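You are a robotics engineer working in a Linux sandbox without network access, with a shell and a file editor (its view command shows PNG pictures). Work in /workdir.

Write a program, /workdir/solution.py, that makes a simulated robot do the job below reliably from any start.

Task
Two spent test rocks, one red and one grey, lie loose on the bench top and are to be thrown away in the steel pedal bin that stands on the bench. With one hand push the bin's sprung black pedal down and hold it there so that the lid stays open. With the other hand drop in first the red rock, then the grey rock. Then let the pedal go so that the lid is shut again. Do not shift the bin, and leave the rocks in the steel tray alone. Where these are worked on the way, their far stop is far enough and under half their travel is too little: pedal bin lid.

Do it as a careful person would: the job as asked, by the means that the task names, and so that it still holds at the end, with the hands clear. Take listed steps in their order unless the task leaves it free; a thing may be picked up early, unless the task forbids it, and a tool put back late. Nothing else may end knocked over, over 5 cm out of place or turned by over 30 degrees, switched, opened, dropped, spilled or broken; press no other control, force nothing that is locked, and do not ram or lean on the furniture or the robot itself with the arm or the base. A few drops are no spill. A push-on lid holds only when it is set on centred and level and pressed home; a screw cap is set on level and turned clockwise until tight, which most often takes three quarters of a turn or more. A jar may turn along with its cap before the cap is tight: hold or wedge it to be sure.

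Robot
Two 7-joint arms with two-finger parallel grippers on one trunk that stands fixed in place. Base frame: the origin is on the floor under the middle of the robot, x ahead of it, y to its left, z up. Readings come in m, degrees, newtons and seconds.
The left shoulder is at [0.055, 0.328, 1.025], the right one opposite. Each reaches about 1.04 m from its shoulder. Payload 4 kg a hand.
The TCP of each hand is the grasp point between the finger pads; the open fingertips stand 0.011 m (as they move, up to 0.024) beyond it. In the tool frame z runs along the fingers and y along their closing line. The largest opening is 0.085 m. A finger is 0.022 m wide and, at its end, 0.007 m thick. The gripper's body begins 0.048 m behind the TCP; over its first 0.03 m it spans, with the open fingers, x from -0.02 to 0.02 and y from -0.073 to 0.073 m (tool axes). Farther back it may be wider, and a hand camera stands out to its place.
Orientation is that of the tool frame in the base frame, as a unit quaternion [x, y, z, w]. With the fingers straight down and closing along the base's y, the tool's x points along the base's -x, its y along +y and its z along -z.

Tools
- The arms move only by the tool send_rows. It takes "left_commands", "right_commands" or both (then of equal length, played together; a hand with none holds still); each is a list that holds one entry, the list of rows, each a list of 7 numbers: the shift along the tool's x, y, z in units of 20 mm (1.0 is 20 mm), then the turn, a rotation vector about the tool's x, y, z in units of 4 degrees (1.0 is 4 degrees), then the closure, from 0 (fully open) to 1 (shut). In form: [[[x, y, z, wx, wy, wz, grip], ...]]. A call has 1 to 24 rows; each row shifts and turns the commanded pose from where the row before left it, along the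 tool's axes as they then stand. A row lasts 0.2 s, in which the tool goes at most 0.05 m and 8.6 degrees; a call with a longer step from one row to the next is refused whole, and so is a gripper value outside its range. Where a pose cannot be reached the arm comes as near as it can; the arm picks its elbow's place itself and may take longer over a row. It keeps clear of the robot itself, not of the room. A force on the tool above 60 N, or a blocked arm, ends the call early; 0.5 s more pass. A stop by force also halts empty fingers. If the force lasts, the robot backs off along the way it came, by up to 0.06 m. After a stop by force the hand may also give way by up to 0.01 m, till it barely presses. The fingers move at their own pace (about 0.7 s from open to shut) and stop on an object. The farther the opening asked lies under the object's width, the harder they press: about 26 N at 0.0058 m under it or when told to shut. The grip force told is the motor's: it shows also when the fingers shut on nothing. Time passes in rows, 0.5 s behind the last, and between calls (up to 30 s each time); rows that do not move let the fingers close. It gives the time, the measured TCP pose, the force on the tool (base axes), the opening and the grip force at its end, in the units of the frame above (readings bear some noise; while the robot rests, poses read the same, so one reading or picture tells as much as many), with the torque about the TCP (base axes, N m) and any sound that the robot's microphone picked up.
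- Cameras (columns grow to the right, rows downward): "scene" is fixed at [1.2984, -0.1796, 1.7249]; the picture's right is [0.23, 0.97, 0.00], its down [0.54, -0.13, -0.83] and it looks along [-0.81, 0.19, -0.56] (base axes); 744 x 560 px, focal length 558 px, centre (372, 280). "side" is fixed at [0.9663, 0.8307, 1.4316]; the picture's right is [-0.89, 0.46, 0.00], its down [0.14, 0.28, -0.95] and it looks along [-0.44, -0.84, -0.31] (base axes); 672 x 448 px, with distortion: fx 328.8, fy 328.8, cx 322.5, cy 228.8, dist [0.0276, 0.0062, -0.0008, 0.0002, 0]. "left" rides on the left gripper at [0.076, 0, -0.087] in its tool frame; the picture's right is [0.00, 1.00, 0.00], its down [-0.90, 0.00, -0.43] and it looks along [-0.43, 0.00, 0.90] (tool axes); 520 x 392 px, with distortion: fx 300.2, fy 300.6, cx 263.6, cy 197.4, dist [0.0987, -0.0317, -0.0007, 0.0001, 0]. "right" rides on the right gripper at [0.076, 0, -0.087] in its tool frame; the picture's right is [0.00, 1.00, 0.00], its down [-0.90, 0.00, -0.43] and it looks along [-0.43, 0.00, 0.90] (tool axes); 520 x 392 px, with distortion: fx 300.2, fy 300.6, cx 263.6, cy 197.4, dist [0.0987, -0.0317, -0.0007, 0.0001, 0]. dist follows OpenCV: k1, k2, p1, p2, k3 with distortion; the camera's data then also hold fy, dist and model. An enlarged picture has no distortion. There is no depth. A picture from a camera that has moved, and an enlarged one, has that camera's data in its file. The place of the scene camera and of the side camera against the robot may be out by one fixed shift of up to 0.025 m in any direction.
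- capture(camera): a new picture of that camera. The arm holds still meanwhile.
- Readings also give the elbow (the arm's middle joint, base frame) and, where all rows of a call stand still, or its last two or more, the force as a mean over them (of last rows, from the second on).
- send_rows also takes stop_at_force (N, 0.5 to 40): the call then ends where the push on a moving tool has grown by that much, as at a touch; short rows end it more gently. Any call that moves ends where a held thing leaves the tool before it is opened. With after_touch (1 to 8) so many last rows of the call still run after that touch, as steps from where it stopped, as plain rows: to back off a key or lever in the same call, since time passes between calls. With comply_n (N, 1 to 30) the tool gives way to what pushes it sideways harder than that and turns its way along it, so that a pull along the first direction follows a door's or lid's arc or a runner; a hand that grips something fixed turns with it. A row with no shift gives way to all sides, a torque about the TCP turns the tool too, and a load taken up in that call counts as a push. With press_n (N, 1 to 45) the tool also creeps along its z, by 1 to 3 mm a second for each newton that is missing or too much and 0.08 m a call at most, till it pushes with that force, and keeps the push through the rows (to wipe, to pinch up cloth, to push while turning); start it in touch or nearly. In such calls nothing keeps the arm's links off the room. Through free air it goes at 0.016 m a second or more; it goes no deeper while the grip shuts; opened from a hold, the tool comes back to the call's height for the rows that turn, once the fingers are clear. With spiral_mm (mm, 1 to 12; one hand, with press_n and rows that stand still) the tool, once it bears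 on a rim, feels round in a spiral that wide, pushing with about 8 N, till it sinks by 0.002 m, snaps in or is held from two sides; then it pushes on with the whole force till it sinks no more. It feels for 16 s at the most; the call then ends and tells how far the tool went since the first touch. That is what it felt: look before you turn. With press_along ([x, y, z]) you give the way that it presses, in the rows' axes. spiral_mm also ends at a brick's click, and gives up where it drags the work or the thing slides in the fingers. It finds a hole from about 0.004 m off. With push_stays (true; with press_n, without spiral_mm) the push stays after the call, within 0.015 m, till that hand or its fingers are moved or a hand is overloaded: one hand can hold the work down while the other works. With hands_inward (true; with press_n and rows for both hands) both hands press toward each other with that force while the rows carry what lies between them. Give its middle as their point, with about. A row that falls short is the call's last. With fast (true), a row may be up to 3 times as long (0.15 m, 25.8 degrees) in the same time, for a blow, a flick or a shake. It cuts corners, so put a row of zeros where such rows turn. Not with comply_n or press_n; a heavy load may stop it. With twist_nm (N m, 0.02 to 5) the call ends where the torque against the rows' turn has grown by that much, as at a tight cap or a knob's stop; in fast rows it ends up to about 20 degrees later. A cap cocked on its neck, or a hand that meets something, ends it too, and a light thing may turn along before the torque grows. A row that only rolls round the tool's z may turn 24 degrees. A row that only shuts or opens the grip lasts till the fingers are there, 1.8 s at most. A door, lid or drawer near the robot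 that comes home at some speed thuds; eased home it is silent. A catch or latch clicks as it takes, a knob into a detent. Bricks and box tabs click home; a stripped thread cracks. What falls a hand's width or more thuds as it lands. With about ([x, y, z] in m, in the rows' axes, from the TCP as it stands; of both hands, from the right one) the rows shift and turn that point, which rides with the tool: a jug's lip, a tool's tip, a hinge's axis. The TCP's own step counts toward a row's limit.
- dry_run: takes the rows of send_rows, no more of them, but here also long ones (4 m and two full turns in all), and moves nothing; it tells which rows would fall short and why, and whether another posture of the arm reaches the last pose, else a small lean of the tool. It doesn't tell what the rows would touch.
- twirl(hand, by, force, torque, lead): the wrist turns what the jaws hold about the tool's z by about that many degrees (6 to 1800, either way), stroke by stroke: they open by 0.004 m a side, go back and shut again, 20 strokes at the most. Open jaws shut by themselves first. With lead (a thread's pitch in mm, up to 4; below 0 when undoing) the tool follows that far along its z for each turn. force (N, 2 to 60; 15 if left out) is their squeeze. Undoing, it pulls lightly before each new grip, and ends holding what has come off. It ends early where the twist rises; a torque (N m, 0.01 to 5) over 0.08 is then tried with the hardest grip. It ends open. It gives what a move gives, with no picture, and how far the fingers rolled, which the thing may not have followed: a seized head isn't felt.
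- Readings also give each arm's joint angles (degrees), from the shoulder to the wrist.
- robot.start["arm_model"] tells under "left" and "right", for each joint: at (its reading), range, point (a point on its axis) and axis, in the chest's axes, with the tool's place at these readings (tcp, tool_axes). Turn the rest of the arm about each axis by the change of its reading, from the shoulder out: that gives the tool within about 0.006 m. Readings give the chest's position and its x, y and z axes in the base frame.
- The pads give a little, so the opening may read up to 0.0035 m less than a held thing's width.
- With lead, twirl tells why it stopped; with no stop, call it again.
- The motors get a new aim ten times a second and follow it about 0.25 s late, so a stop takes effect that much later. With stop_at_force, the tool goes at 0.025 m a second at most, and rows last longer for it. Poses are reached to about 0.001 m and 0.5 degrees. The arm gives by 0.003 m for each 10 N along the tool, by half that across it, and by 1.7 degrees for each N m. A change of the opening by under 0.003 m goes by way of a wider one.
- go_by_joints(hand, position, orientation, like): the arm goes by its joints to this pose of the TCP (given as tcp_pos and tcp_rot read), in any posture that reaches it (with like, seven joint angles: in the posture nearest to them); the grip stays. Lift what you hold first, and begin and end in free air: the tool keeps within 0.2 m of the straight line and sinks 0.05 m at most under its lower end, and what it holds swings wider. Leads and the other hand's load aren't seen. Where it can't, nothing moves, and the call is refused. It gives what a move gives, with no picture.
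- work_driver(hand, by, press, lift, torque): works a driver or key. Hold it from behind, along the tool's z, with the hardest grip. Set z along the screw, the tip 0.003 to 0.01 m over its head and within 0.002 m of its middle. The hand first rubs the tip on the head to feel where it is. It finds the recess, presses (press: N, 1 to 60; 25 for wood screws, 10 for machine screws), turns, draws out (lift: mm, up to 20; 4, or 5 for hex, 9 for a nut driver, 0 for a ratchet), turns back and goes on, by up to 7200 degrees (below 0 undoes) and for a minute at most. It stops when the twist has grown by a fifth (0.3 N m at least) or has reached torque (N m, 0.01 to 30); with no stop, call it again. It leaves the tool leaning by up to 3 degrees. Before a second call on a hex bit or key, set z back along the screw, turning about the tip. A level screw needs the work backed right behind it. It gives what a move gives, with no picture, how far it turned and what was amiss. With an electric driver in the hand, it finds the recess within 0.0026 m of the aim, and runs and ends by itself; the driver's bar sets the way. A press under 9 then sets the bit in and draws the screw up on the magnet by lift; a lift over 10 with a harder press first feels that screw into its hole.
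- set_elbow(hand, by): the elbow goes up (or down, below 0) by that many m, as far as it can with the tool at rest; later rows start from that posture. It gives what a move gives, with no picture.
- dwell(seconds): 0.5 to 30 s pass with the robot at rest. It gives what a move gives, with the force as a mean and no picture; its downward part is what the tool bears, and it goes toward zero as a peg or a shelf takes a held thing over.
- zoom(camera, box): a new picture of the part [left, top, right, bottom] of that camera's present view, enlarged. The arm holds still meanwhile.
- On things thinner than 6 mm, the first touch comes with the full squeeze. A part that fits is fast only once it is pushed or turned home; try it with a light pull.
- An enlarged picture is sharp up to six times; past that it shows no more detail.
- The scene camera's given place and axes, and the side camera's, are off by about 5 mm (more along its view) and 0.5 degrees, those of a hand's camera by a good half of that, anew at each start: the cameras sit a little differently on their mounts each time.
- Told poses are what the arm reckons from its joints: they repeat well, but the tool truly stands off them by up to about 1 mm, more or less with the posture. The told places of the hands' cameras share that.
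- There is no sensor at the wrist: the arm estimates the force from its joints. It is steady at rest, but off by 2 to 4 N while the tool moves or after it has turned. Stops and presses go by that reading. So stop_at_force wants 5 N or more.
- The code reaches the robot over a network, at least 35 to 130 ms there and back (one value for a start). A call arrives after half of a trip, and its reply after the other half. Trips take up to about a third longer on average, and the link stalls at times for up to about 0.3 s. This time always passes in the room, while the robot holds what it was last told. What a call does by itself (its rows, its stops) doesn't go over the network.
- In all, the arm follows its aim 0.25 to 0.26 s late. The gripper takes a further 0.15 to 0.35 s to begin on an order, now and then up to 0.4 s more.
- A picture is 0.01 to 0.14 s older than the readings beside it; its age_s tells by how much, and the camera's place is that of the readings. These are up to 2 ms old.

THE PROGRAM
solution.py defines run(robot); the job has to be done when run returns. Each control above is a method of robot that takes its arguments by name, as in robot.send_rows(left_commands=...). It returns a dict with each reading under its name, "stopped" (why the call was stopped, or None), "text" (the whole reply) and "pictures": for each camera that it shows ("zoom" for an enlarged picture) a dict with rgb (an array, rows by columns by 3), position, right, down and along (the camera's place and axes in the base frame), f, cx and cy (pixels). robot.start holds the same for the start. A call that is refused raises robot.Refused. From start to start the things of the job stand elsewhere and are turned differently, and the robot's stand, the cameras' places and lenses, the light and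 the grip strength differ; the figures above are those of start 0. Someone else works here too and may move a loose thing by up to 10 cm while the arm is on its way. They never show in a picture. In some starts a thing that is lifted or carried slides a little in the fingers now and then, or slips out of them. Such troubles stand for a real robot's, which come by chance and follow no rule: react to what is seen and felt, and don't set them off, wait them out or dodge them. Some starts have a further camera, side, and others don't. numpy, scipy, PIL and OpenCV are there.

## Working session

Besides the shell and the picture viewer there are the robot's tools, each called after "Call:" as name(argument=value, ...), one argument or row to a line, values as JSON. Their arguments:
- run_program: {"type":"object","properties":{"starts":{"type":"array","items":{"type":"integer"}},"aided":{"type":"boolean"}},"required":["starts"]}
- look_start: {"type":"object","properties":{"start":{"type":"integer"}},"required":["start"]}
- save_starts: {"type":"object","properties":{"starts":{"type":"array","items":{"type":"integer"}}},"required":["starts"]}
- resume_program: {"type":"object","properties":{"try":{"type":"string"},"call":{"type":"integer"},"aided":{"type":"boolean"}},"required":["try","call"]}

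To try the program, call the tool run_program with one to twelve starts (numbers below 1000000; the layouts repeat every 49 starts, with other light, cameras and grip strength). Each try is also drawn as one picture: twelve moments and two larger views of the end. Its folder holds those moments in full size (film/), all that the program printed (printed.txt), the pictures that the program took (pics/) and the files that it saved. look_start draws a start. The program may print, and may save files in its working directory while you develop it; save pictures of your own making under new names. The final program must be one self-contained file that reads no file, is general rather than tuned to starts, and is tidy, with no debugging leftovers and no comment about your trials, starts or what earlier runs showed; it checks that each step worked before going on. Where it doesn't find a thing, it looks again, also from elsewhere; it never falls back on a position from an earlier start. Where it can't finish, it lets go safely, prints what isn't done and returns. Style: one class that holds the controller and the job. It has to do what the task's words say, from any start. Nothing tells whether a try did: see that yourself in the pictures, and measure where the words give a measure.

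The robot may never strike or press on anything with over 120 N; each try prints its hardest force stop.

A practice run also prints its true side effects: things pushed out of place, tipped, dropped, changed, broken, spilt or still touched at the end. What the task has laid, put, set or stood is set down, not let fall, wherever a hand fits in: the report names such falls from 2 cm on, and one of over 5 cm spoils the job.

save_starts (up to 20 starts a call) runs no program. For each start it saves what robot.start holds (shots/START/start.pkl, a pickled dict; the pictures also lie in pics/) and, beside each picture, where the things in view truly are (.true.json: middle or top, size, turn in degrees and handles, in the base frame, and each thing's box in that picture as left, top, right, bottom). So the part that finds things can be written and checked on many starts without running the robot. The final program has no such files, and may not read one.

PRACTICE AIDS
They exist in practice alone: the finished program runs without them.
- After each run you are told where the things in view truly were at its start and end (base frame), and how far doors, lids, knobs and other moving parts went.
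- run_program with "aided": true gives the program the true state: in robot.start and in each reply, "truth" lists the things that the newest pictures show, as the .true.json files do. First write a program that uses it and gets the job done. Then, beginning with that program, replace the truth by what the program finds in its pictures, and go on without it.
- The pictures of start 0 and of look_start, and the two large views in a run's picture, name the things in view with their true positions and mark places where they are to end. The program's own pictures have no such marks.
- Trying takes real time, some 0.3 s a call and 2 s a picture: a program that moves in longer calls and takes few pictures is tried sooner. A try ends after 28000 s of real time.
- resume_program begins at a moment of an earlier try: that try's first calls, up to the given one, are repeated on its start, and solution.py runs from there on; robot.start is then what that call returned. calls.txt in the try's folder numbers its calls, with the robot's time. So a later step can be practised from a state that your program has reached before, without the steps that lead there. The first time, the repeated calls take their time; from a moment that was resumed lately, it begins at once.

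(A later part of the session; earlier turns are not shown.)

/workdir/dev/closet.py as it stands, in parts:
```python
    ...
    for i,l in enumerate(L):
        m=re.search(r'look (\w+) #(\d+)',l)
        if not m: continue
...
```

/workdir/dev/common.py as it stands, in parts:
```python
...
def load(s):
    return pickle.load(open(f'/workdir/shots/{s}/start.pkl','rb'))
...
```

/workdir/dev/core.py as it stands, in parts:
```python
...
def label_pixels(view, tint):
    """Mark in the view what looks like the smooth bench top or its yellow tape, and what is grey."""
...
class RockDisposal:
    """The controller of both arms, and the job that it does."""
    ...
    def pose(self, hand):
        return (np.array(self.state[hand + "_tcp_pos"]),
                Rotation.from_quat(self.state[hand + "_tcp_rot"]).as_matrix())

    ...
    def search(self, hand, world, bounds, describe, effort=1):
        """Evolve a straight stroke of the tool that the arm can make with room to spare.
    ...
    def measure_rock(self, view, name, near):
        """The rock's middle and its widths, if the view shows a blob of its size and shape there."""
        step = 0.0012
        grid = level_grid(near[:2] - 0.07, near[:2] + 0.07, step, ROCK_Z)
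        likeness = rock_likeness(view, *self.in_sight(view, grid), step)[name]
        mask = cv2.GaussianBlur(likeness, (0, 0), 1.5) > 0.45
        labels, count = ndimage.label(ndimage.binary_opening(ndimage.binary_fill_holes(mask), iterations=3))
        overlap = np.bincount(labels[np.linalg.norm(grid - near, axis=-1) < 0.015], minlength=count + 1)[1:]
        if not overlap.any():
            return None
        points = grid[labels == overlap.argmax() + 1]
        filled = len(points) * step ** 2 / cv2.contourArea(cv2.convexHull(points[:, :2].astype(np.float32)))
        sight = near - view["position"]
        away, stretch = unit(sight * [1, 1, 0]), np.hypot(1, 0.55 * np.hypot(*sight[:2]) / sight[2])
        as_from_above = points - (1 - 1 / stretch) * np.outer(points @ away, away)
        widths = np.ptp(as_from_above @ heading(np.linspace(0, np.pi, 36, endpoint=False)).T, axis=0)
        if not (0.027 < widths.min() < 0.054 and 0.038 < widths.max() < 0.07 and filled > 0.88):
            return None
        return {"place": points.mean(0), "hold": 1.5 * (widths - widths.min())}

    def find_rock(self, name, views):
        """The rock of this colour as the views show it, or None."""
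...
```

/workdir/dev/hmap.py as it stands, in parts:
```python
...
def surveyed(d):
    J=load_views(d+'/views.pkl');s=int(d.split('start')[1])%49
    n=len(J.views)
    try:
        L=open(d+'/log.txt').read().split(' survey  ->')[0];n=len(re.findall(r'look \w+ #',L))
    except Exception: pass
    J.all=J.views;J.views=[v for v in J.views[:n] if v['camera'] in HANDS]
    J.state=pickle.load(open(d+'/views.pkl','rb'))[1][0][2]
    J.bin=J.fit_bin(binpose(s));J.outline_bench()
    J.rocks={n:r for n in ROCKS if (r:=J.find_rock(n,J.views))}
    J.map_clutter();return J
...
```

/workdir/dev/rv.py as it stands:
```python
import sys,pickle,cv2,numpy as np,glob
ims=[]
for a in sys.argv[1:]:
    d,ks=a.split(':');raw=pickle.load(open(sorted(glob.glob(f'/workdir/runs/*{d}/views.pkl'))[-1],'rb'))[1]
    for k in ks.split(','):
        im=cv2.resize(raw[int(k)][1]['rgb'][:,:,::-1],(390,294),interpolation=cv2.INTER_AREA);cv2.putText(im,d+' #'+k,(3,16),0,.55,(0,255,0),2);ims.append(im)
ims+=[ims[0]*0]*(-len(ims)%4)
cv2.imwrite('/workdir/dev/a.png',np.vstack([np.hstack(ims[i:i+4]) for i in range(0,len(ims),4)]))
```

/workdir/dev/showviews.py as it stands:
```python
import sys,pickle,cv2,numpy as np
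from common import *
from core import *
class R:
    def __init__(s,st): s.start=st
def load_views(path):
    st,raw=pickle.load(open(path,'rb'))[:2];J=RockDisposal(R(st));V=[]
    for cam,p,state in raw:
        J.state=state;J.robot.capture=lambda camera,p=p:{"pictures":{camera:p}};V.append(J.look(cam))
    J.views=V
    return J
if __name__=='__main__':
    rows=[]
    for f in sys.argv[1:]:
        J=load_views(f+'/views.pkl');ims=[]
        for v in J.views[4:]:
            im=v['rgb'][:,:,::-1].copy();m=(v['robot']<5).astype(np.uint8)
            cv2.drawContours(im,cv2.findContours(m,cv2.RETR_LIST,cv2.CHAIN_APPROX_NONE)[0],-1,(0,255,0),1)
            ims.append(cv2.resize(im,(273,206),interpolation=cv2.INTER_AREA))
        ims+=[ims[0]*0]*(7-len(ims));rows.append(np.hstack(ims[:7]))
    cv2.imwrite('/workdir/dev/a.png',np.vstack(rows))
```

```bash
cd /workdir; sed -n '14,400p' runs/011_start13/log.txt | cut -c1-200 | grep -v 'set_opening\|plan_tread\|plan_drop\|> step' | sed -n '25,135p'
```

```text
  78.0  50     keep_pedal_down  -> None
  78.0  50       height -0.0027 [-4.5, 0.1, 14.2]
  79.8  51     plan_pick left 1 -> gap 0.063 cost 0.003 genes [-1.482, -0.105, -0.001]
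  83.7  52     > pinch red
  83.7  53       look left #11
  83.7  53       find_rock red  -> rock [0.384, -0.076]
  86.9  55       look left #12
  86.9  55       find_rock red  -> rock [0.384, -0.076]
  95.9  59     pinch red  -> True
  95.9  59   fetch red  -> True
  95.9  59   > drop red
 108.4  68     keep_pedal_down  -> None
 108.4  68       height -0.0028 [-4.5, 1.6, 17.5]
 108.4  69     look left #13
 108.4  69     lid_is_open left scene  -> True
 113.4  71     !! send_rows None ['heard: thud'] [([0.617, -0.374, 0.811], [-4.2, 1.3, 18.2], 0.0), ([0.593, -0.221, 1.17], [1.1, -1.9, -0.2], 0.0604)]
 115.9  72   drop red  -> True
 115.9  72 dispose red  -> None
 115.9  72 > dispose grey
 115.9  72   > fetch grey
 115.9  72     keep_pedal_down  -> None
 115.9  72       height -0.0028 [-4.4, 1.3, 18.1]
 117.7  73     plan_pick left 1 -> gap 0.064 cost 0.004 genes [-0.523, -0.021, 0.0]
 127.8  77     > pinch grey
 127.8  78       look left #14
 127.8  78       find_rock grey  -> rock [0.577, 0.156]
 130.9  80       look left #15
 130.9  80       find_rock grey  -> rock [0.577, 0.156]
 140.1  84     pinch grey  -> True
 140.1  84   fetch grey  -> True
 140.1  84   > drop grey
 151.0  89     !! go_by_joints stopped (left hand): the held thing left the tool; the commanded pose is now the measured one ['heard: thud'] [([0.618, -0.374, 0.813], [0.5, 2.0, 2.1], 0.0), ([0.65, -0
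 151.0  89     go_to left  -> False
 151.0  89     travel left  -> False
 154.0  93     keep_pedal_down  -> None
 154.0  93       height -0.0028 [-3.4, 1.2, 14.5]
 154.0  93     > search_for grey
 160.3  97       look left #16
 160.3  97       find_rock grey  -> rock [0.728, 0.097]
 160.3  97     search_for grey  -> [view]
 160.3  97   drop grey  -> False
 160.3  97   > fetch grey
 160.3  97     keep_pedal_down  -> None
 160.3  97       height -0.0029 [-3.4, 2.0, 15.7]
 163.1  98     plan_pick left 1 -> gap 0.020 cost 0.030 genes [-2.355, -0.498, 0.013]
 166.4  99     > pinch grey
 166.4 100       look left #17
 166.4 100       find_rock grey  -> rock [0.728, 0.095]
 169.8 102       look left #18
 169.8 102       find_rock grey  -> rock [0.727, 0.094]
 179.4 106     pinch grey  -> False
 179.4 106     keep_pedal_down  -> None
 179.4 106       height -0.0028 [-4.7, -0.4, 16.0]
 180.7 107     plan_pick left 1 -> gap 0.020 cost 0.028 genes [3.906, -0.521, 0.007]
 182.1 108     > pinch grey
 182.1 109       look left #19
 182.1 109       find_rock grey  -> None
 183.2 110     pinch grey  -> False
 183.2 110     keep_pedal_down  -> None
 183.2 110       height -0.0027 [-4.8, -0.5, 15.8]
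 184.6 111     > search_for grey
 188.9 115       look left #20
 188.9 115       find_rock grey  -> None
 192.1 118       look left #21
 192.1 118       find_rock grey  -> None
 195.2 121       look left #22
 195.2 121       find_rock grey  -> None
 198.3 123       look left #23
 198.3 123       find_rock grey  -> rock [0.737, 0.097]
 198.3 123     search_for grey  -> [view, view, view, view]
 198.3 123     plan_pick left 1 -> gap 0.013 cost 0.027 genes [4.0, -0.47, 0.031]
 198.3 123     plan_pick left 2 -> gap 0.013 cost 0.027 genes [4.0, -0.471, 0.031]
 198.3 123     plan_pick left 3 -> gap 0.013 cost 0.027 genes [4.0, -0.468, 0.034]
 205.6 125     > pinch grey
 205.6 126       look left #24
 205.6 126       find_rock grey  -> None
 208.7 128       look left #25
 208.7 128       find_rock grey  -> None
 218.4 132     pinch grey  -> False
 218.4 132     keep_pedal_down  -> None
 218.4 132       height -0.0027 [-3.3, 0.3, 15.3]
 219.8 133     plan_pick left 1 -> gap 0.013 cost 0.025 genes [4.0, -0.47, 0.033]
 219.8 133     plan_pick left 2 -> gap 0.013 cost 0.025 genes [4.0, -0.471, 0.028]
 219.8 133     plan_pick left 3 -> gap 0.013 cost 0.025 genes [4.0, -0.468, 0.034]
 224.7 135     > pinch grey
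 224.7 136       look left #26
 224.7 136       find_rock grey  -> None
 225.7 137     pinch grey  -> False
 225.7 137     keep_pedal_down  -> None
 225.7 137       height -0.0028 [-3.5, 0.4, 15.8]
 227.0 138     > search_for grey
 236.5 146       look left #27
 236.5 146       find_rock grey  -> None
 239.2 149       look left #28
 239.2 149       find_rock grey  -> None
 242.5 152       look left #29
 242.5 152       find_rock grey  -> None
 245.6 154       look left #30
 245.6 154       find_rock grey  -> None
 249.6 157       look left #31
 249.6 157       find_rock grey  -> None
 260.1 163       look left #32
 260.1 163       find_rock grey  -> None
 268.3 169       look left #33
 268.3 169       find_rock grey  -> None
 271.9 172       look left #34
 271.9 172       find_rock grey  -> None
 288.7 183       look left #35
 288.7 183       find_rock grey  -> None
 288.7 183     search_for grey  -> []
 288.7 183   fetch grey  -> False
```

View /workdir/runs/011_start13/film.png

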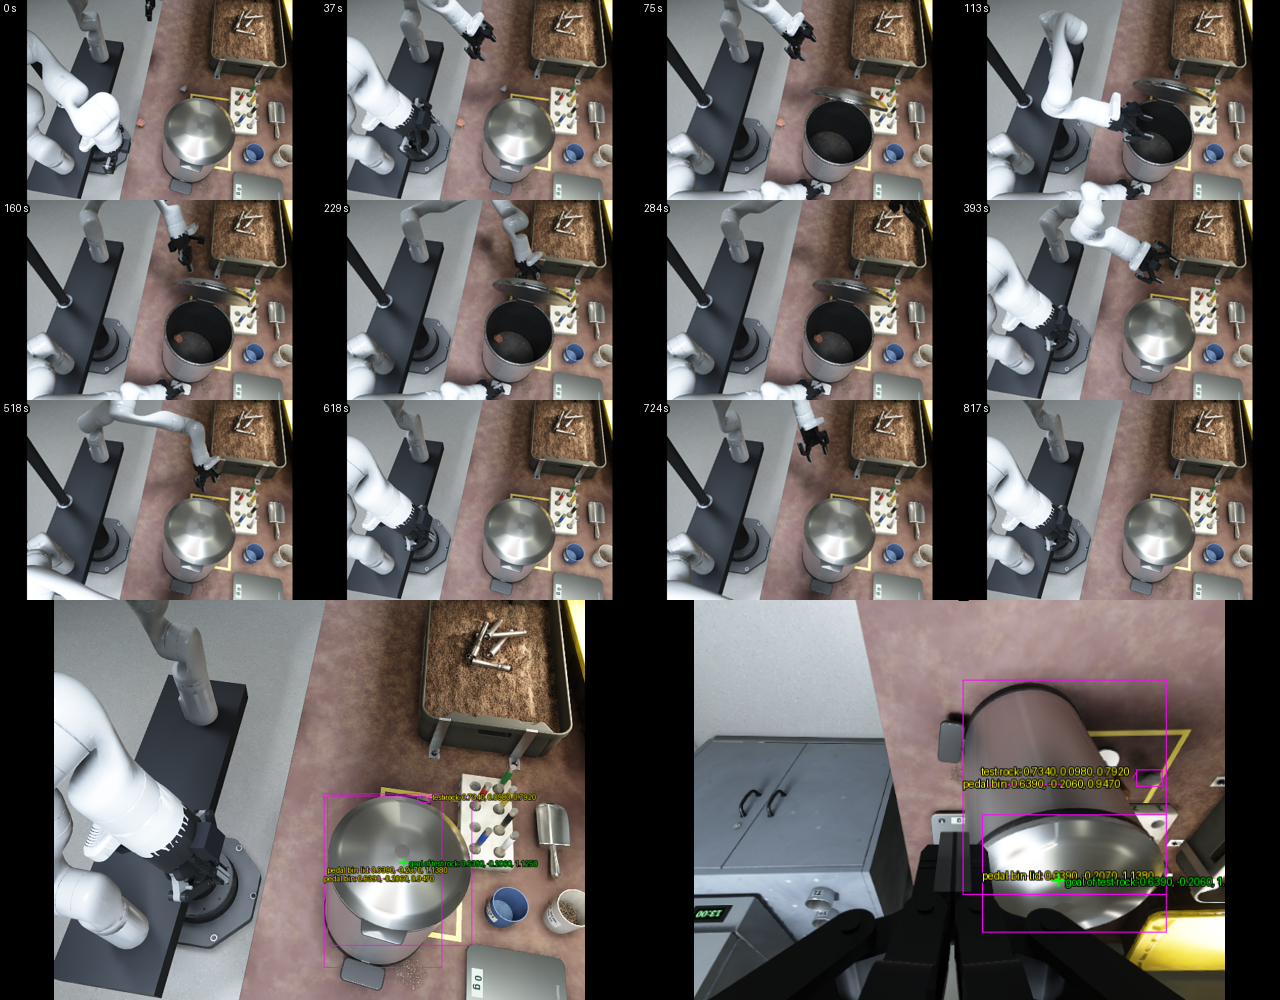

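```bash
cd /workdir && grep -n 'set_opening\|held thing\|pinch grey  ->\|plan_pick\|find_rock grey  -> rock\|survey' runs/011_start13/log.txt | cut -c1-330 | sed -n '14,200p' | grep -v '0.07[23]$' | cut -c1-300; cd dev; python3 rv.py start13:16,17,18,19,20,21,22,23,24,25,26,27
```

```text
73: 127.8  78       find_rock grey  -> rock [0.577, 0.156]
75: 130.9  80       find_rock grey  -> rock [0.577, 0.156]
76: 136.1  82       set_opening left  -> 0.037
77: 137.4  83       set_opening left  -> 0.037
78: 140.1  84     pinch grey  -> True
82: 151.0  89     !! go_by_joints stopped (left hand): the held thing left the tool; the commanded pose is now the measured one ['heard: thud'] [([0.618, -0.374, 0.813], [0.5, 2.0, 2.1], 0.0), ([0.65, -0.047, 1.391], [2.6, 4.3, 1.4], 0.0)]
89: 160.3  97       find_rock grey  -> rock [0.728, 0.097]
96: 163.1  98     plan_pick left 1 -> gap 0.020 cost 0.030 genes [-2.355, -0.498, 0.013]
99: 166.4 100       find_rock grey  -> rock [0.728, 0.095]
101: 169.8 102       find_rock grey  -> rock [0.727, 0.094]
102: 174.8 104       set_opening left  -> 0.027
104: 179.4 106     pinch grey  -> False
108: 180.7 107     plan_pick left 1 -> gap 0.020 cost 0.028 genes [3.906, -0.521, 0.007]
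112: 183.2 110     pinch grey  -> False
124: 198.3 123       find_rock grey  -> rock [0.737, 0.097]
126: 198.3 123     plan_pick left 1 -> gap 0.013 cost 0.027 genes [4.0, -0.47, 0.031]
127: 198.3 123     plan_pick left 2 -> gap 0.013 cost 0.027 genes [4.0, -0.471, 0.031]
128: 198.3 123     plan_pick left 3 -> gap 0.013 cost 0.027 genes [4.0, -0.468, 0.034]
134: 213.9 130       set_opening left  -> 0.028
136: 218.4 132     pinch grey  -> False
140: 219.8 133     plan_pick left 1 -> gap 0.013 cost 0.025 genes [4.0, -0.47, 0.033]
141: 219.8 133     plan_pick left 2 -> gap 0.013 cost 0.025 genes [4.0, -0.471, 0.028]
142: 219.8 133     plan_pick left 3 -> gap 0.013 cost 0.025 genes [4.0, -0.468, 0.034]
146: 225.7 137     pinch grey  -> False
202: 419.6 265 > survey
220: 477.0 307   find_rock grey  -> rock [0.735, 0.098]
221: 477.0 307 survey  -> None
227: 477.0 307   plan_pick left  -> gap 0.009 cost 0.033 genes [-2.444, -0.491, 0.02]
231: 482.2 308     plan_pick left 1 -> gap 0.008 cost 0.033 genes [-2.429, -0.423, 0.025]
232: 482.2 308     plan_pick left 2 -> gap 0.009 cost 0.032 genes [-2.445, -0.497, 0.019]
233: 482.2 308     plan_pick left 3 -> gap 0.008 cost 0.033 genes [-2.438, -0.48, 0.016]
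237: 489.2 311     pinch grey  -> False
249: 509.4 325       find_rock grey  -> rock [0.745, 0.1]
251: 509.4 325     plan_pick left 1 -> gap 0.009 cost 0.034 genes [-2.209, -0.534, -0.005]
252: 509.4 325     plan_pick left 2 -> gap 0.009 cost 0.034 genes [-2.197, -0.54, -0.005]
253: 509.4 325     plan_pick left 3 -> gap 0.009 cost 0.034 genes [-2.216, -0.528, 0.005]
257: 519.5 329     pinch grey  -> False
286: 618.0 392 > survey
304: 668.8 429   find_rock grey  -> rock [0.732, 0.097]
305: 668.8 429 survey  -> None
311: 668.8 429   plan_pick left  -> gap 0.015 cost 0.026 genes [0.853, 0.345, -0.024]
315: 674.8 430     plan_pick left 1 -> gap 0.014 cost 0.026 genes [0.859, 0.325, -0.023]
316: 674.8 430     plan_pick left 2 -> gap 0.015 cost 0.026 genes [0.853, 0.343, -0.023]
317: 674.8 430     plan_pick left 3 -> gap 0.014 cost 0.026 genes [0.857, 0.327, -0.027]
321: 685.6 436     pinch grey  -> False
335: 717.6 459       find_rock grey  -> rock [0.742, 0.101]
337: 717.6 459     plan_pick left 1 -> gap 0.014 cost 0.027 genes [-2.116, -0.548, 0.008]
338: 717.6 459     plan_pick left 2 -> gap 0.013 cost 0.027 genes [-2.117, -0.54, 0.016]
339: 717.6 459     plan_pick left 3 -> gap 0.014 cost 0.027 genes [-2.122, -0.541, 0.016]
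343: 729.5 465     pinch grey  -> False
```

View /workdir/dev/a.png

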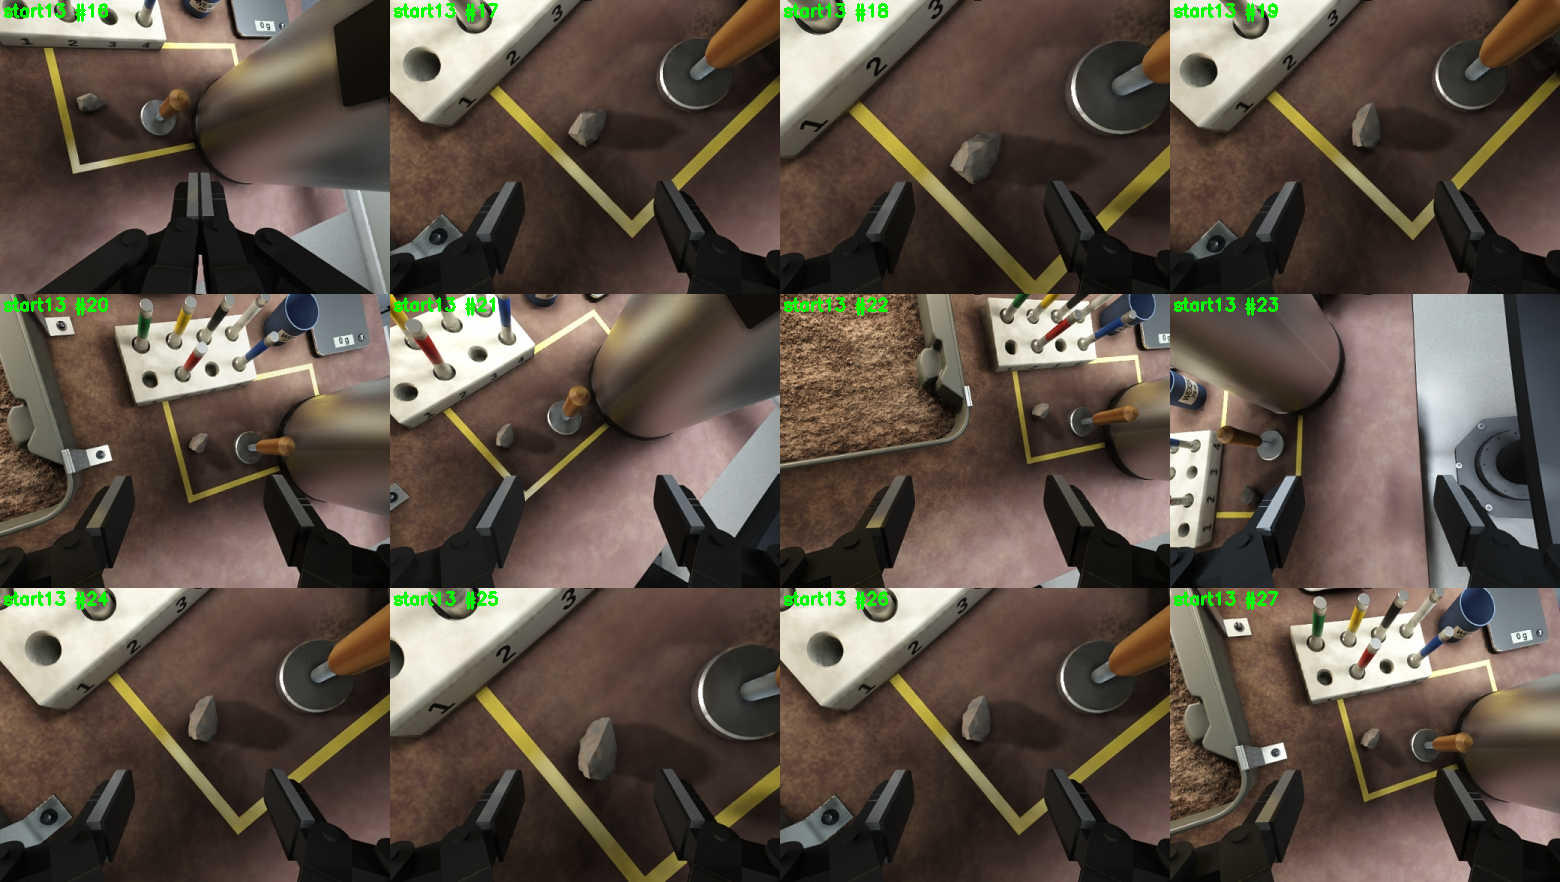

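```bash
cd /workdir/dev && cat > wid.py <<'E'
from hmap import *
import core,inspect,textwrap
src=textwrap.dedent(inspect.getsource(RockDisposal.measure_rock))
src=src.replace("    if not (0.027","    DBG.append((widths,filled,points.mean(0)))\n    if not (0.027")
core.DBG=[];exec(src,core.__dict__);RockDisposal.measure_rock=core.measure_rock
for d in sys.argv[1:]:
    J=surveyed(d);L=open(d+'/log.txt').read().split('\n');o=[];raw=pickle.load(open(d+'/views.pkl','rb'))[1]
    for i,l in enumerate(L):
        m=re.search(r'look (\w+) #(\d+)',l)
        if not m or 'find_rock' not in L[i+1]: continue
        v=J.all[int(m[2])];n=L[i+1];label_pixels(v,J.tint[m[1]])
        name='red' if 'red' in n else 'grey';core.DBG.clear();r=J.find_rock(name,[v])
        grip=re.search(r'set_opening \w+ +-> ([\d.]+)',L[i+2]);y=Rotation.from_quat(raw[int(m[2])][2][m[1]+'_tcp_rot']).as_matrix()[:,1]
        if not(grip or r is None): continue
        t='%s#%s %s '%(name[0],m[2],'ok' if r else 'NONE')
        for w,f,c in core.DBG: t+='[%.0f-%.0f f%.2f at %s across %.0f]'%(1000*w.min(),1000*w.max(),f,c[:2].round(2),1000*np.interp(np.arctan2(y[1],y[0]),np.linspace(0,np.pi,36,endpoint=False),w,period=np.pi))
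        o.append(t+(' grip %s'%grip[1] if grip else ''))
    print(d[8:],('\n   ' if len(o)>4 else ' | ').join(o),flush=True)
E
export OMP_NUM_THREADS=1 OPENBLAS_NUM_THREADS=1; python3 wid.py ../runs/011_start13 > f1.txt & python3 wid.py $(ls -d ../runs/011_start* | grep -v start13) ../runs/010_start{26,12,21} > f2.txt; wait; cat f2.txt; head -50 f1.txt
```

```text
011_start10 r#12 ok [38-48 f1.02 at [0.43 0.09] across 39] grip 0.041 | g#15 ok [34-48 f1.02 at [0.56 0.26] across 37] grip 0.041
011_start11 r#12 ok [42-49 f1.03 at [ 0.68 -0.06] across 45] grip 0.044 | g#15 ok [37-49 f1.01 at [0.7 0.2] across 37] grip 0.038
011_start19 r#12 ok [42-49 f1.02 at [0.49 0.19] across 42] grip 0.043 | g#15 ok [35-48 f1.03 at [0.62 0.3 ] across 36] grip 0.037
011_start2 r#11 ok [37-46 f1.03 at [0.48 0.13] across 39] grip 0.041 | g#15 ok [33-46 f1.03 at [0.56 0.31] across 33] grip 0.038
011_start26 r#11 ok [40-45 f1.03 at [0.86 0.06] across 45] grip 0.047 | g#15 ok [36-48 f1.02 at [0.82 0.27] across 36] grip 0.037
011_start30 r#12 ok [40-50 f1.02 at [0.46 0.21] across 43] grip 0.044 | g#15 ok [35-49 f1.02 at [0.52 0.35] across 35] grip 0.038
011_start34 r#11 ok [39-49 f1.03 at [0.54 0.14] across 40] grip 0.041 | g#15 ok [35-48 f1.03 at [0.61 0.26] across 35] grip 0.038
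011_start6 r#12 ok [41-46 f1.03 at [0.56 0.08] across 42] grip 0.044 | g#15 ok [36-48 f1.03 at [0.46 0.34] across 36] grip 0.037
011_start7 r#12 ok [41-50 f1.03 at [0.52 0.21] across 41] grip 0.041 | g#15 ok [36-49 f1.03 at [0.62 0.4 ] across 36] grip 0.037
011_start8 r#12 ok [42-49 f1.02 at [0.46 0.26] across 45] grip 0.044 | g#15 ok [35-50 f1.03 at [0.58 0.51] across 35] grip 0.037
011_start9 r#12 ok [42-51 f1.02 at [0.62 0.04] across 43] grip 0.041 | g#15 ok [37-51 f1.01 at [0.58 0.38] across 37] grip 0.037
010_start26 r#11 ok [37-49 f0.99 at [0.86 0.06] across 43] grip 0.027 | r#13 ok [37-49 f0.99 at [0.87 0.06] across 42] grip 0.029 | r#15 ok [40-51 f1.02 at [0.87 0.05] across 41] grip 0.000
010_start12 r#12 ok [40-46 f1.01 at [ 0.47 -0.04] across 44] grip 0.046 | g#15 ok [36-44 f0.99 at [0.54 0.19] across 36] grip 0.038
010_start21 r#12 ok [41-49 f1.02 at [0.63 0.09] across 49] grip 0.046 | r#14 ok [43-52 f1.02 at [0.63 0.08] across 45] grip 0.044 | g#17 ok [35-50 f1.02 at [0.62 0.35] across 36] grip 0.037
011_start13 r#12 ok [41-48 f1.03 at [ 0.38 -0.08] across 42] grip 0.042
   g#15 ok [35-48 f1.01 at [0.58 0.16] across 36] grip 0.037
   g#18 ok [28-41 f1.01 at [0.73 0.09] across 34] grip 0.027
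   g#19 NONE [26-43 f1.01 at [0.73 0.09] across 27]
   g#20 NONE [24-41 f0.99 at [0.73 0.09] across 28]
   g#21 NONE [25-43 f1.03 at [0.73 0.1 ] across 26]
   g#22 NONE [20-36 f0.97 at [0.73 0.09] across 22]
   g#24 NONE [25-44 f1.03 at [0.73 0.09] across 26]
   g#25 NONE [26-46 f1.02 at [0.73 0.09] across 27] grip 0.028
   g#26 NONE [26-44 f1.02 at [0.73 0.1 ] across 26]
   g#27 NONE [23-41 f1.01 at [0.73 0.1 ] across 27]
   g#28 NONE [25-43 f1.02 at [0.73 0.1 ] across 26]
   g#29 NONE [19-35 f0.98 at [0.73 0.1 ] across 20]
   g#30 NONE [25-38 f1.00 at [0.74 0.1 ] across 33]
   g#31 NONE [13-28 f1.05 at [0.73 0.09] across 16]
   g#32 NONE 
   g#33 NONE 
   g#34 NONE 
   g#35 NONE 
   g#36 NONE [24-42 f0.99 at [0.73 0.1 ] across 27]
   g#37 NONE [19-36 f0.98 at [0.73 0.1 ] across 21]
   g#38 NONE 
   g#39 NONE 
   g#40 NONE [14-30 f1.03 at [0.73 0.09] across 15]
   g#41 NONE 
   g#42 NONE [23-39 f1.03 at [0.74 0.1 ] across 32]
   g#43 NONE 
   g#44 NONE 
   g#55 NONE [26-44 f1.03 at [0.73 0.1 ] across 27]
   g#56 NONE [24-42 f1.01 at [0.73 0.1 ] across 24]
   g#57 NONE [25-42 f1.03 at [0.73 0.1 ] across 27]
   g#58 NONE 
   g#59 NONE [20-35 f1.03 at [0.74 0.1 ] across 22]
   g#61 NONE [26-43 f1.02 at [0.73 0.1 ] across 26]
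   g#62 NONE [24-43 f1.00 at [0.73 0.1 ] across 28]
   g#63 NONE [26-43 f1.02 at [0.73 0.1 ] across 30]
   g#64 NONE [60-133 f0.69 at [0.71 0.3 ] across 125]
   g#65 NONE 
   g#66 NONE 
   g#67 NONE [55-97 f0.55 at [ 0.82 -0.2 ] across 80]
   g#68 NONE 
   g#69 NONE 
   g#70 NONE 
   g#71 NONE 
   g#82 NONE [25-40 f1.02 at [0.74 0.09] across 25]
   g#83 NONE [23-41 f1.02 at [0.73 0.1 ] across 41]
   g#84 NONE [23-39 f1.02 at [0.73 0.1 ] across 38]
   g#85 NONE [50-92 f0.58 at [ 0.83 -0.2 ] across 87][13-95 f1.07 at [ 0.84 -0.14] across 93]
   g#86 NONE [58-89 f0.80 at [0.73 0.28] across 61]
   g#87 NONE 
```

```bash
cd /workdir && for d in runs/011_start*; do echo "== $d"; grep -n "False\|EXC\|!!" $d/log.txt | grep -v "lid_is_open scene\|barred\|heard: click\|pinch grey\|fetch grey" | cut -c1-150 | head -8; done 2>&1 | sed 's/(\[.*//' | head -90
```

```text
== runs/011_start10
61: 110.4  70     !! send_rows None ['heard: thud'] [
86: 158.0  98     !! send_rows None ['heard: thud'] [
== runs/011_start11
61: 129.2  80     !! send_rows None ['heard: thud'] [
86: 176.0 106     !! send_rows None ['heard: thud'] [
95: 199.9 116     !! send_rows None ['heard: thud'] [
== runs/011_start13
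61: 113.4  71     !! send_rows None ['heard: thud'] [
82: 151.0  89     !! go_by_joints stopped (left hand): the held thing left the tool; the commanded pose is now the measured one ['heard: thud'] [
83: 151.0  89     go_to left  -> False
84: 151.0  89     travel left  -> False
91: 160.3  97   drop grey  -> False
174: 300.6 186     !! send_rows None ['heard: thud'] [
199: 399.3 252   EXC dispose Stuck('the grey rock could not be picked up')
268: 539.9 343       go_to left  -> False
== runs/011_start19
75: 136.9  73     !! send_rows None ['heard: thud'] [
103: 192.1 100     !! send_rows None ['heard: thud'] [
== runs/011_start2
60: 132.4  74     !! send_rows None ['heard: thud'] [
85: 174.2 100     !! send_rows None ['heard: thud'] [
94: 189.2 106     !! send_rows None ['heard: thud'] [
== runs/011_start26
60: 115.5  65     !! send_rows None ['heard: thud'] [
85: 151.1  87     !! send_rows None ['heard: thud'] [
94: 164.1  92     !! send_rows None ['heard: thud'] [
== runs/011_start30
54:  88.5  42     go_to right  -> False
55:  93.9  43     go_to right  -> False
83: 159.8  78     !! send_rows None ['heard: thud'] [
108: 195.8  98     !! send_rows None ['heard: thud'] [
== runs/011_start34
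60: 117.6  69     !! send_rows None ['heard: thud'] [
85: 155.6  87     !! send_rows None ['heard: thud'] [
94: 168.2  92     !! send_rows None ['heard: thud'] [
== runs/011_start6
61: 131.0  75     !! send_rows None ['heard: thud'] [
86: 175.8  98     !! send_rows None ['heard: thud'] [
== runs/011_start7
62: 129.4  77     !! send_rows None ['heard: thud'] [
87: 172.7  98     !! send_rows None ['heard: thud'] [
== runs/011_start8
62: 111.8  65     !! send_rows None ['heard: thud'] [
87: 157.8  92     !! send_rows None ['heard: thud'] [
96: 177.4 100     !! send_rows None ['heard: thud'] [
== runs/011_start9
62: 101.2  60     !! send_rows None ['heard: thud'] [
87: 148.7  83     !! send_rows None ['heard: thud'] [
96: 168.5  91     !! send_rows None ['heard: thud'] [
```

```bash
cd /workdir && for s in 11 2 26 34 8 9 10 6; do echo == $s; grep -A8 "> let_pedal_go" runs/011_start$s/log.txt | grep -v step_aside | cut -c1-170; grep "height" runs/011_start$s/log.txt | tail -1;grep "thud" runs/011_start$s/log.txt | sed -n 2p | cut -c1-120; done; sed -n 104,118p runs/011_start2/calls.txt; sed -n 40,58p runs/011_start30/log.txt | cut -c1-140
```

```text
== 11
 177.7 107   > let_pedal_go
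 177.7 107       plan_aside left  -> gap 0.088 cost 0.008 genes [-0.092, 0.315, -0.099, 0.159, 0.108, -4.0]
 199.9 116     !! send_rows None ['heard: thud'] [([0.712, -0.45, 0.84], [-2.9, 0.1, 2.3], 0.0), ([0.536, 0.017, 1.098], [-0.7, 1.4, -1.9], 0.0607)]
 207.4 119   let_pedal_go  -> None
 230.8 132 stand_down  -> None
 230.8 133 look scene #17
 230.8 134 look right #18
 171.0 103       height -0.0035 [-4.1, 0.6, 15.5]
 176.0 106     !! send_rows None ['heard: thud'] [([0.711, -0.449, 0.811], [-4.2, 0.6, 15.2], 0.0), ([0.665, -0.305, 1.1
== 2
 176.7 101   > let_pedal_go
 176.7 101       plan_aside left  -> gap 0.072 cost 0.006 genes [-0.084, 0.179, 0.051, -0.644, 0.364, -2.98]
 189.2 106     !! send_rows None ['heard: thud'] [([0.679, -0.03, 0.841], [-1.9, -0.6, 2.1], 0.0), ([0.551, 0.027, 1.24], [-0.3, 1.2, 0.7], 0.0605)]
 196.7 109   let_pedal_go  -> None
 236.6 131 stand_down  -> None
 236.6 132 look scene #17
 236.6 133 look right #18
 168.4  97       height -0.0027 [-4.1, -1.9, 16.8]
 174.2 100     !! send_rows None ['heard: thud'] [([0.679, -0.03, 0.811], [-4.3, -2.0, 16.6], 0.0), ([0.638, -0.179, 1.1
== 26
 153.2  88   > let_pedal_go
 153.2  88       plan_aside left  -> gap 0.079 cost 0.006 genes [-0.128, 0.122, 0.035, -0.882, 0.401, -2.979]
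 164.1  92     !! send_rows None ['heard: thud'] [([0.762, -0.073, 0.839], [0.1, -1.5, 2.5], 0.0), ([0.546, -0.027, 1.25], [-2.9, -1.1, 0.3], 0.06)]
 175.9  96   let_pedal_go  -> None
 199.6 106 stand_down  -> None
 199.6 107 look scene #17
 199.6 108 look right #18
 146.3  84       height -0.0032 [-1.6, -2.7, 16.0]
 151.1  87     !! send_rows None ['heard: thud'] [([0.762, -0.073, 0.81], [-1.9, -2.6, 15.6], 0.0), ([0.673, -0.184, 1.1
== 34
 157.4  88   > let_pedal_go
 157.4  88       plan_aside left  -> gap 0.087 cost 0.006 genes [-0.006, 0.19, -0.04, -1.039, 0.535, -2.554]
 168.2  92     !! send_rows None ['heard: thud'] [([0.757, -0.106, 0.838], [0.7, -2.8, 3.6], 0.0), ([0.683, 0.038, 1.191], [-0.1, -1.7, 0.3], 0.0605)]
 180.9  96   let_pedal_go  -> None
 212.8 110 stand_down  -> None
 212.8 111 look scene #17
 212.8 112 look right #18
 150.4  84       height -0.0029 [-1.2, -1.6, 15.6]
 155.6  87     !! send_rows None ['heard: thud'] [([0.757, -0.106, 0.808], [-1.1, -1.7, 15.7], 0.0), ([0.674, -0.198, 1.
== 8
 160.1  93   > let_pedal_go
 160.1  93       plan_aside left  -> gap 0.079 cost 0.006 genes [-0.063, 0.191, 0.033, -0.571, 0.348, 3.506]
 177.4 100     !! send_rows None ['heard: thud'] [([0.545, -0.123, 0.842], [0.0, 0.1, -1.1], 0.0), ([0.613, 0.101, 1.223], [-0.7, -0.2, -1.3], 0.0601)]
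 184.7 103   let_pedal_go  -> None
 208.7 116 stand_down  -> None
 208.7 117 look scene #17
 208.7 118 look right #18
 151.7  89       height -0.0026 [-1.3, -0.5, 14.6]
 157.8  92     !! send_rows None ['heard: thud'] [([0.546, -0.121, 0.811], [-1.5, -0.8, 14.9], 0.0), ([0.708, -0.115, 1.
== 9
 151.8  84   > let_pedal_go
 151.8  84       plan_aside left  -> gap 0.084 cost 0.005 genes [-0.081, 0.216, -0.083, 1.474, 0.005, 2.311]
 168.5  91     !! send_rows None ['heard: thud'] [([0.503, -0.173, 0.842], [-2.0, -0.9, 0.6], 0.0), ([0.571, 0.095, 1.107], [-0.1, -1.6, 0.3], 0.0599)]
 175.8  94   let_pedal_go  -> None
 193.7 105 stand_down  -> None
 193.7 106 look scene #17
 193.7 107 look right #18
 142.2  80       height -0.0028 [-5.1, 0.5, 15.6]
 148.7  83     !! send_rows None ['heard: thud'] [([0.505, -0.175, 0.811], [-4.8, 1.0, 15.7], 0.0), ([0.67, -0.16, 1.122
== 10
 160.0  99   > let_pedal_go
 160.0  99       plan_aside left  -> gap 0.086 cost 0.006 genes [-0.117, 0.265, -0.09, -0.061, 0.001, -2.988]
 187.9 112   let_pedal_go  -> None
 206.4 122 stand_down  -> None
 206.4 123 look scene #17
 206.4 124 look right #18
 206.4 125 look left #19
 152.7  95       height -0.0044 [-2.8, 0.1, 16.7]
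 158.0  98     !! send_rows None ['heard: thud'] [([0.517, -0.298, 0.809], [-2.9, 0.4, 16.1], 0.0), ([0.653, -0.25, 1.17
== 6
 177.7  99   > let_pedal_go
 177.7  99       plan_aside left  -> gap 0.088 cost 0.006 genes [-0.27, 0.05, -0.067, -3.058, 0.0, -0.755]
 203.3 109   let_pedal_go  -> None
 228.2 123 stand_down  -> None
 228.2 124 look scene #17
 228.2 125 look right #18
 228.2 126 look left #19
 170.8  95       height -0.0030 [-5.4, -1.2, 14.3]
 175.8  98     !! send_rows None ['heard: thud'] [([0.724, -0.218, 0.811], [-5.6, -0.9, 14.4], 0.0), ([0.706, -0.081, 1.
104 183.0 s send_rows
105 184.5 s send_rows
106 189.2 s send_rows
107 193.8 s send_rows
108 194.8 s send_rows
109 196.7 s send_rows
110 199.1 s go_by_joints
111 200.1 s go_by_joints
112 201.1 s go_by_joints
113 202.2 s go_by_joints
114 203.6 s go_by_joints
115 204.5 s go_by_joints
116 205.5 s go_by_joints
117 207.2 s go_by_joints
118 210.2 s go_by_joints
  50.1  35   plan_drop right 1 -> gap 0.015 cost 0.036 genes [-0.03, 0.035, -0.021, -0.939, 1.285, 3.192, 0.328, 0.473]
  50.1  35   plan_pick right 1 -> gap 0.059 cost 0.016 genes [-0.0, -0.426, -0.017]
  50.1  35   plan_tread left 1 -> gap -0.025 cost 0.101 genes [0.161, -0.014, 1.755, 0.835, -0.753]
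  50.1  35   plan_tread left 2 -> gap -0.024 cost 0.105 genes [0.166, -0.029, 1.753, 0.806, 0.207]
  50.1  35   plan_tread left 3 -> gap -0.029 cost 0.109 genes [0.161, 0.014, 1.801, 0.784, 3.547]
  50.1  35 choose_tread  -> gap 0.013 cost 0.037 genes [0.161, 0.037, 1.912, 1.047, 2.016]
  50.1  35 > dispose red
  50.1  35   plan_pick left  -> gap 0.040 cost 0.016 genes [0.785, 0.433, 0.019]
  50.1  35   barred red  -> False
  50.1  35   > tread
  77.4  36     set_opening right  -> 0.000
  77.4  36     > step_aside left
  77.4  36       plan_aside left  -> gap 0.075 cost 0.006 genes [-0.046, 0.215, 0.04, -0.566, 0.432, -3.89]
  81.3  38     step_aside left  -> True
  88.5  42     go_to right  -> False
  93.9  43     go_to right  -> False
 104.6  50     look right #10
 104.6  50     fit_bin  -> [0.684, -0.153, 0.539]
 104.6  50       match [0.66 1.  ]
```

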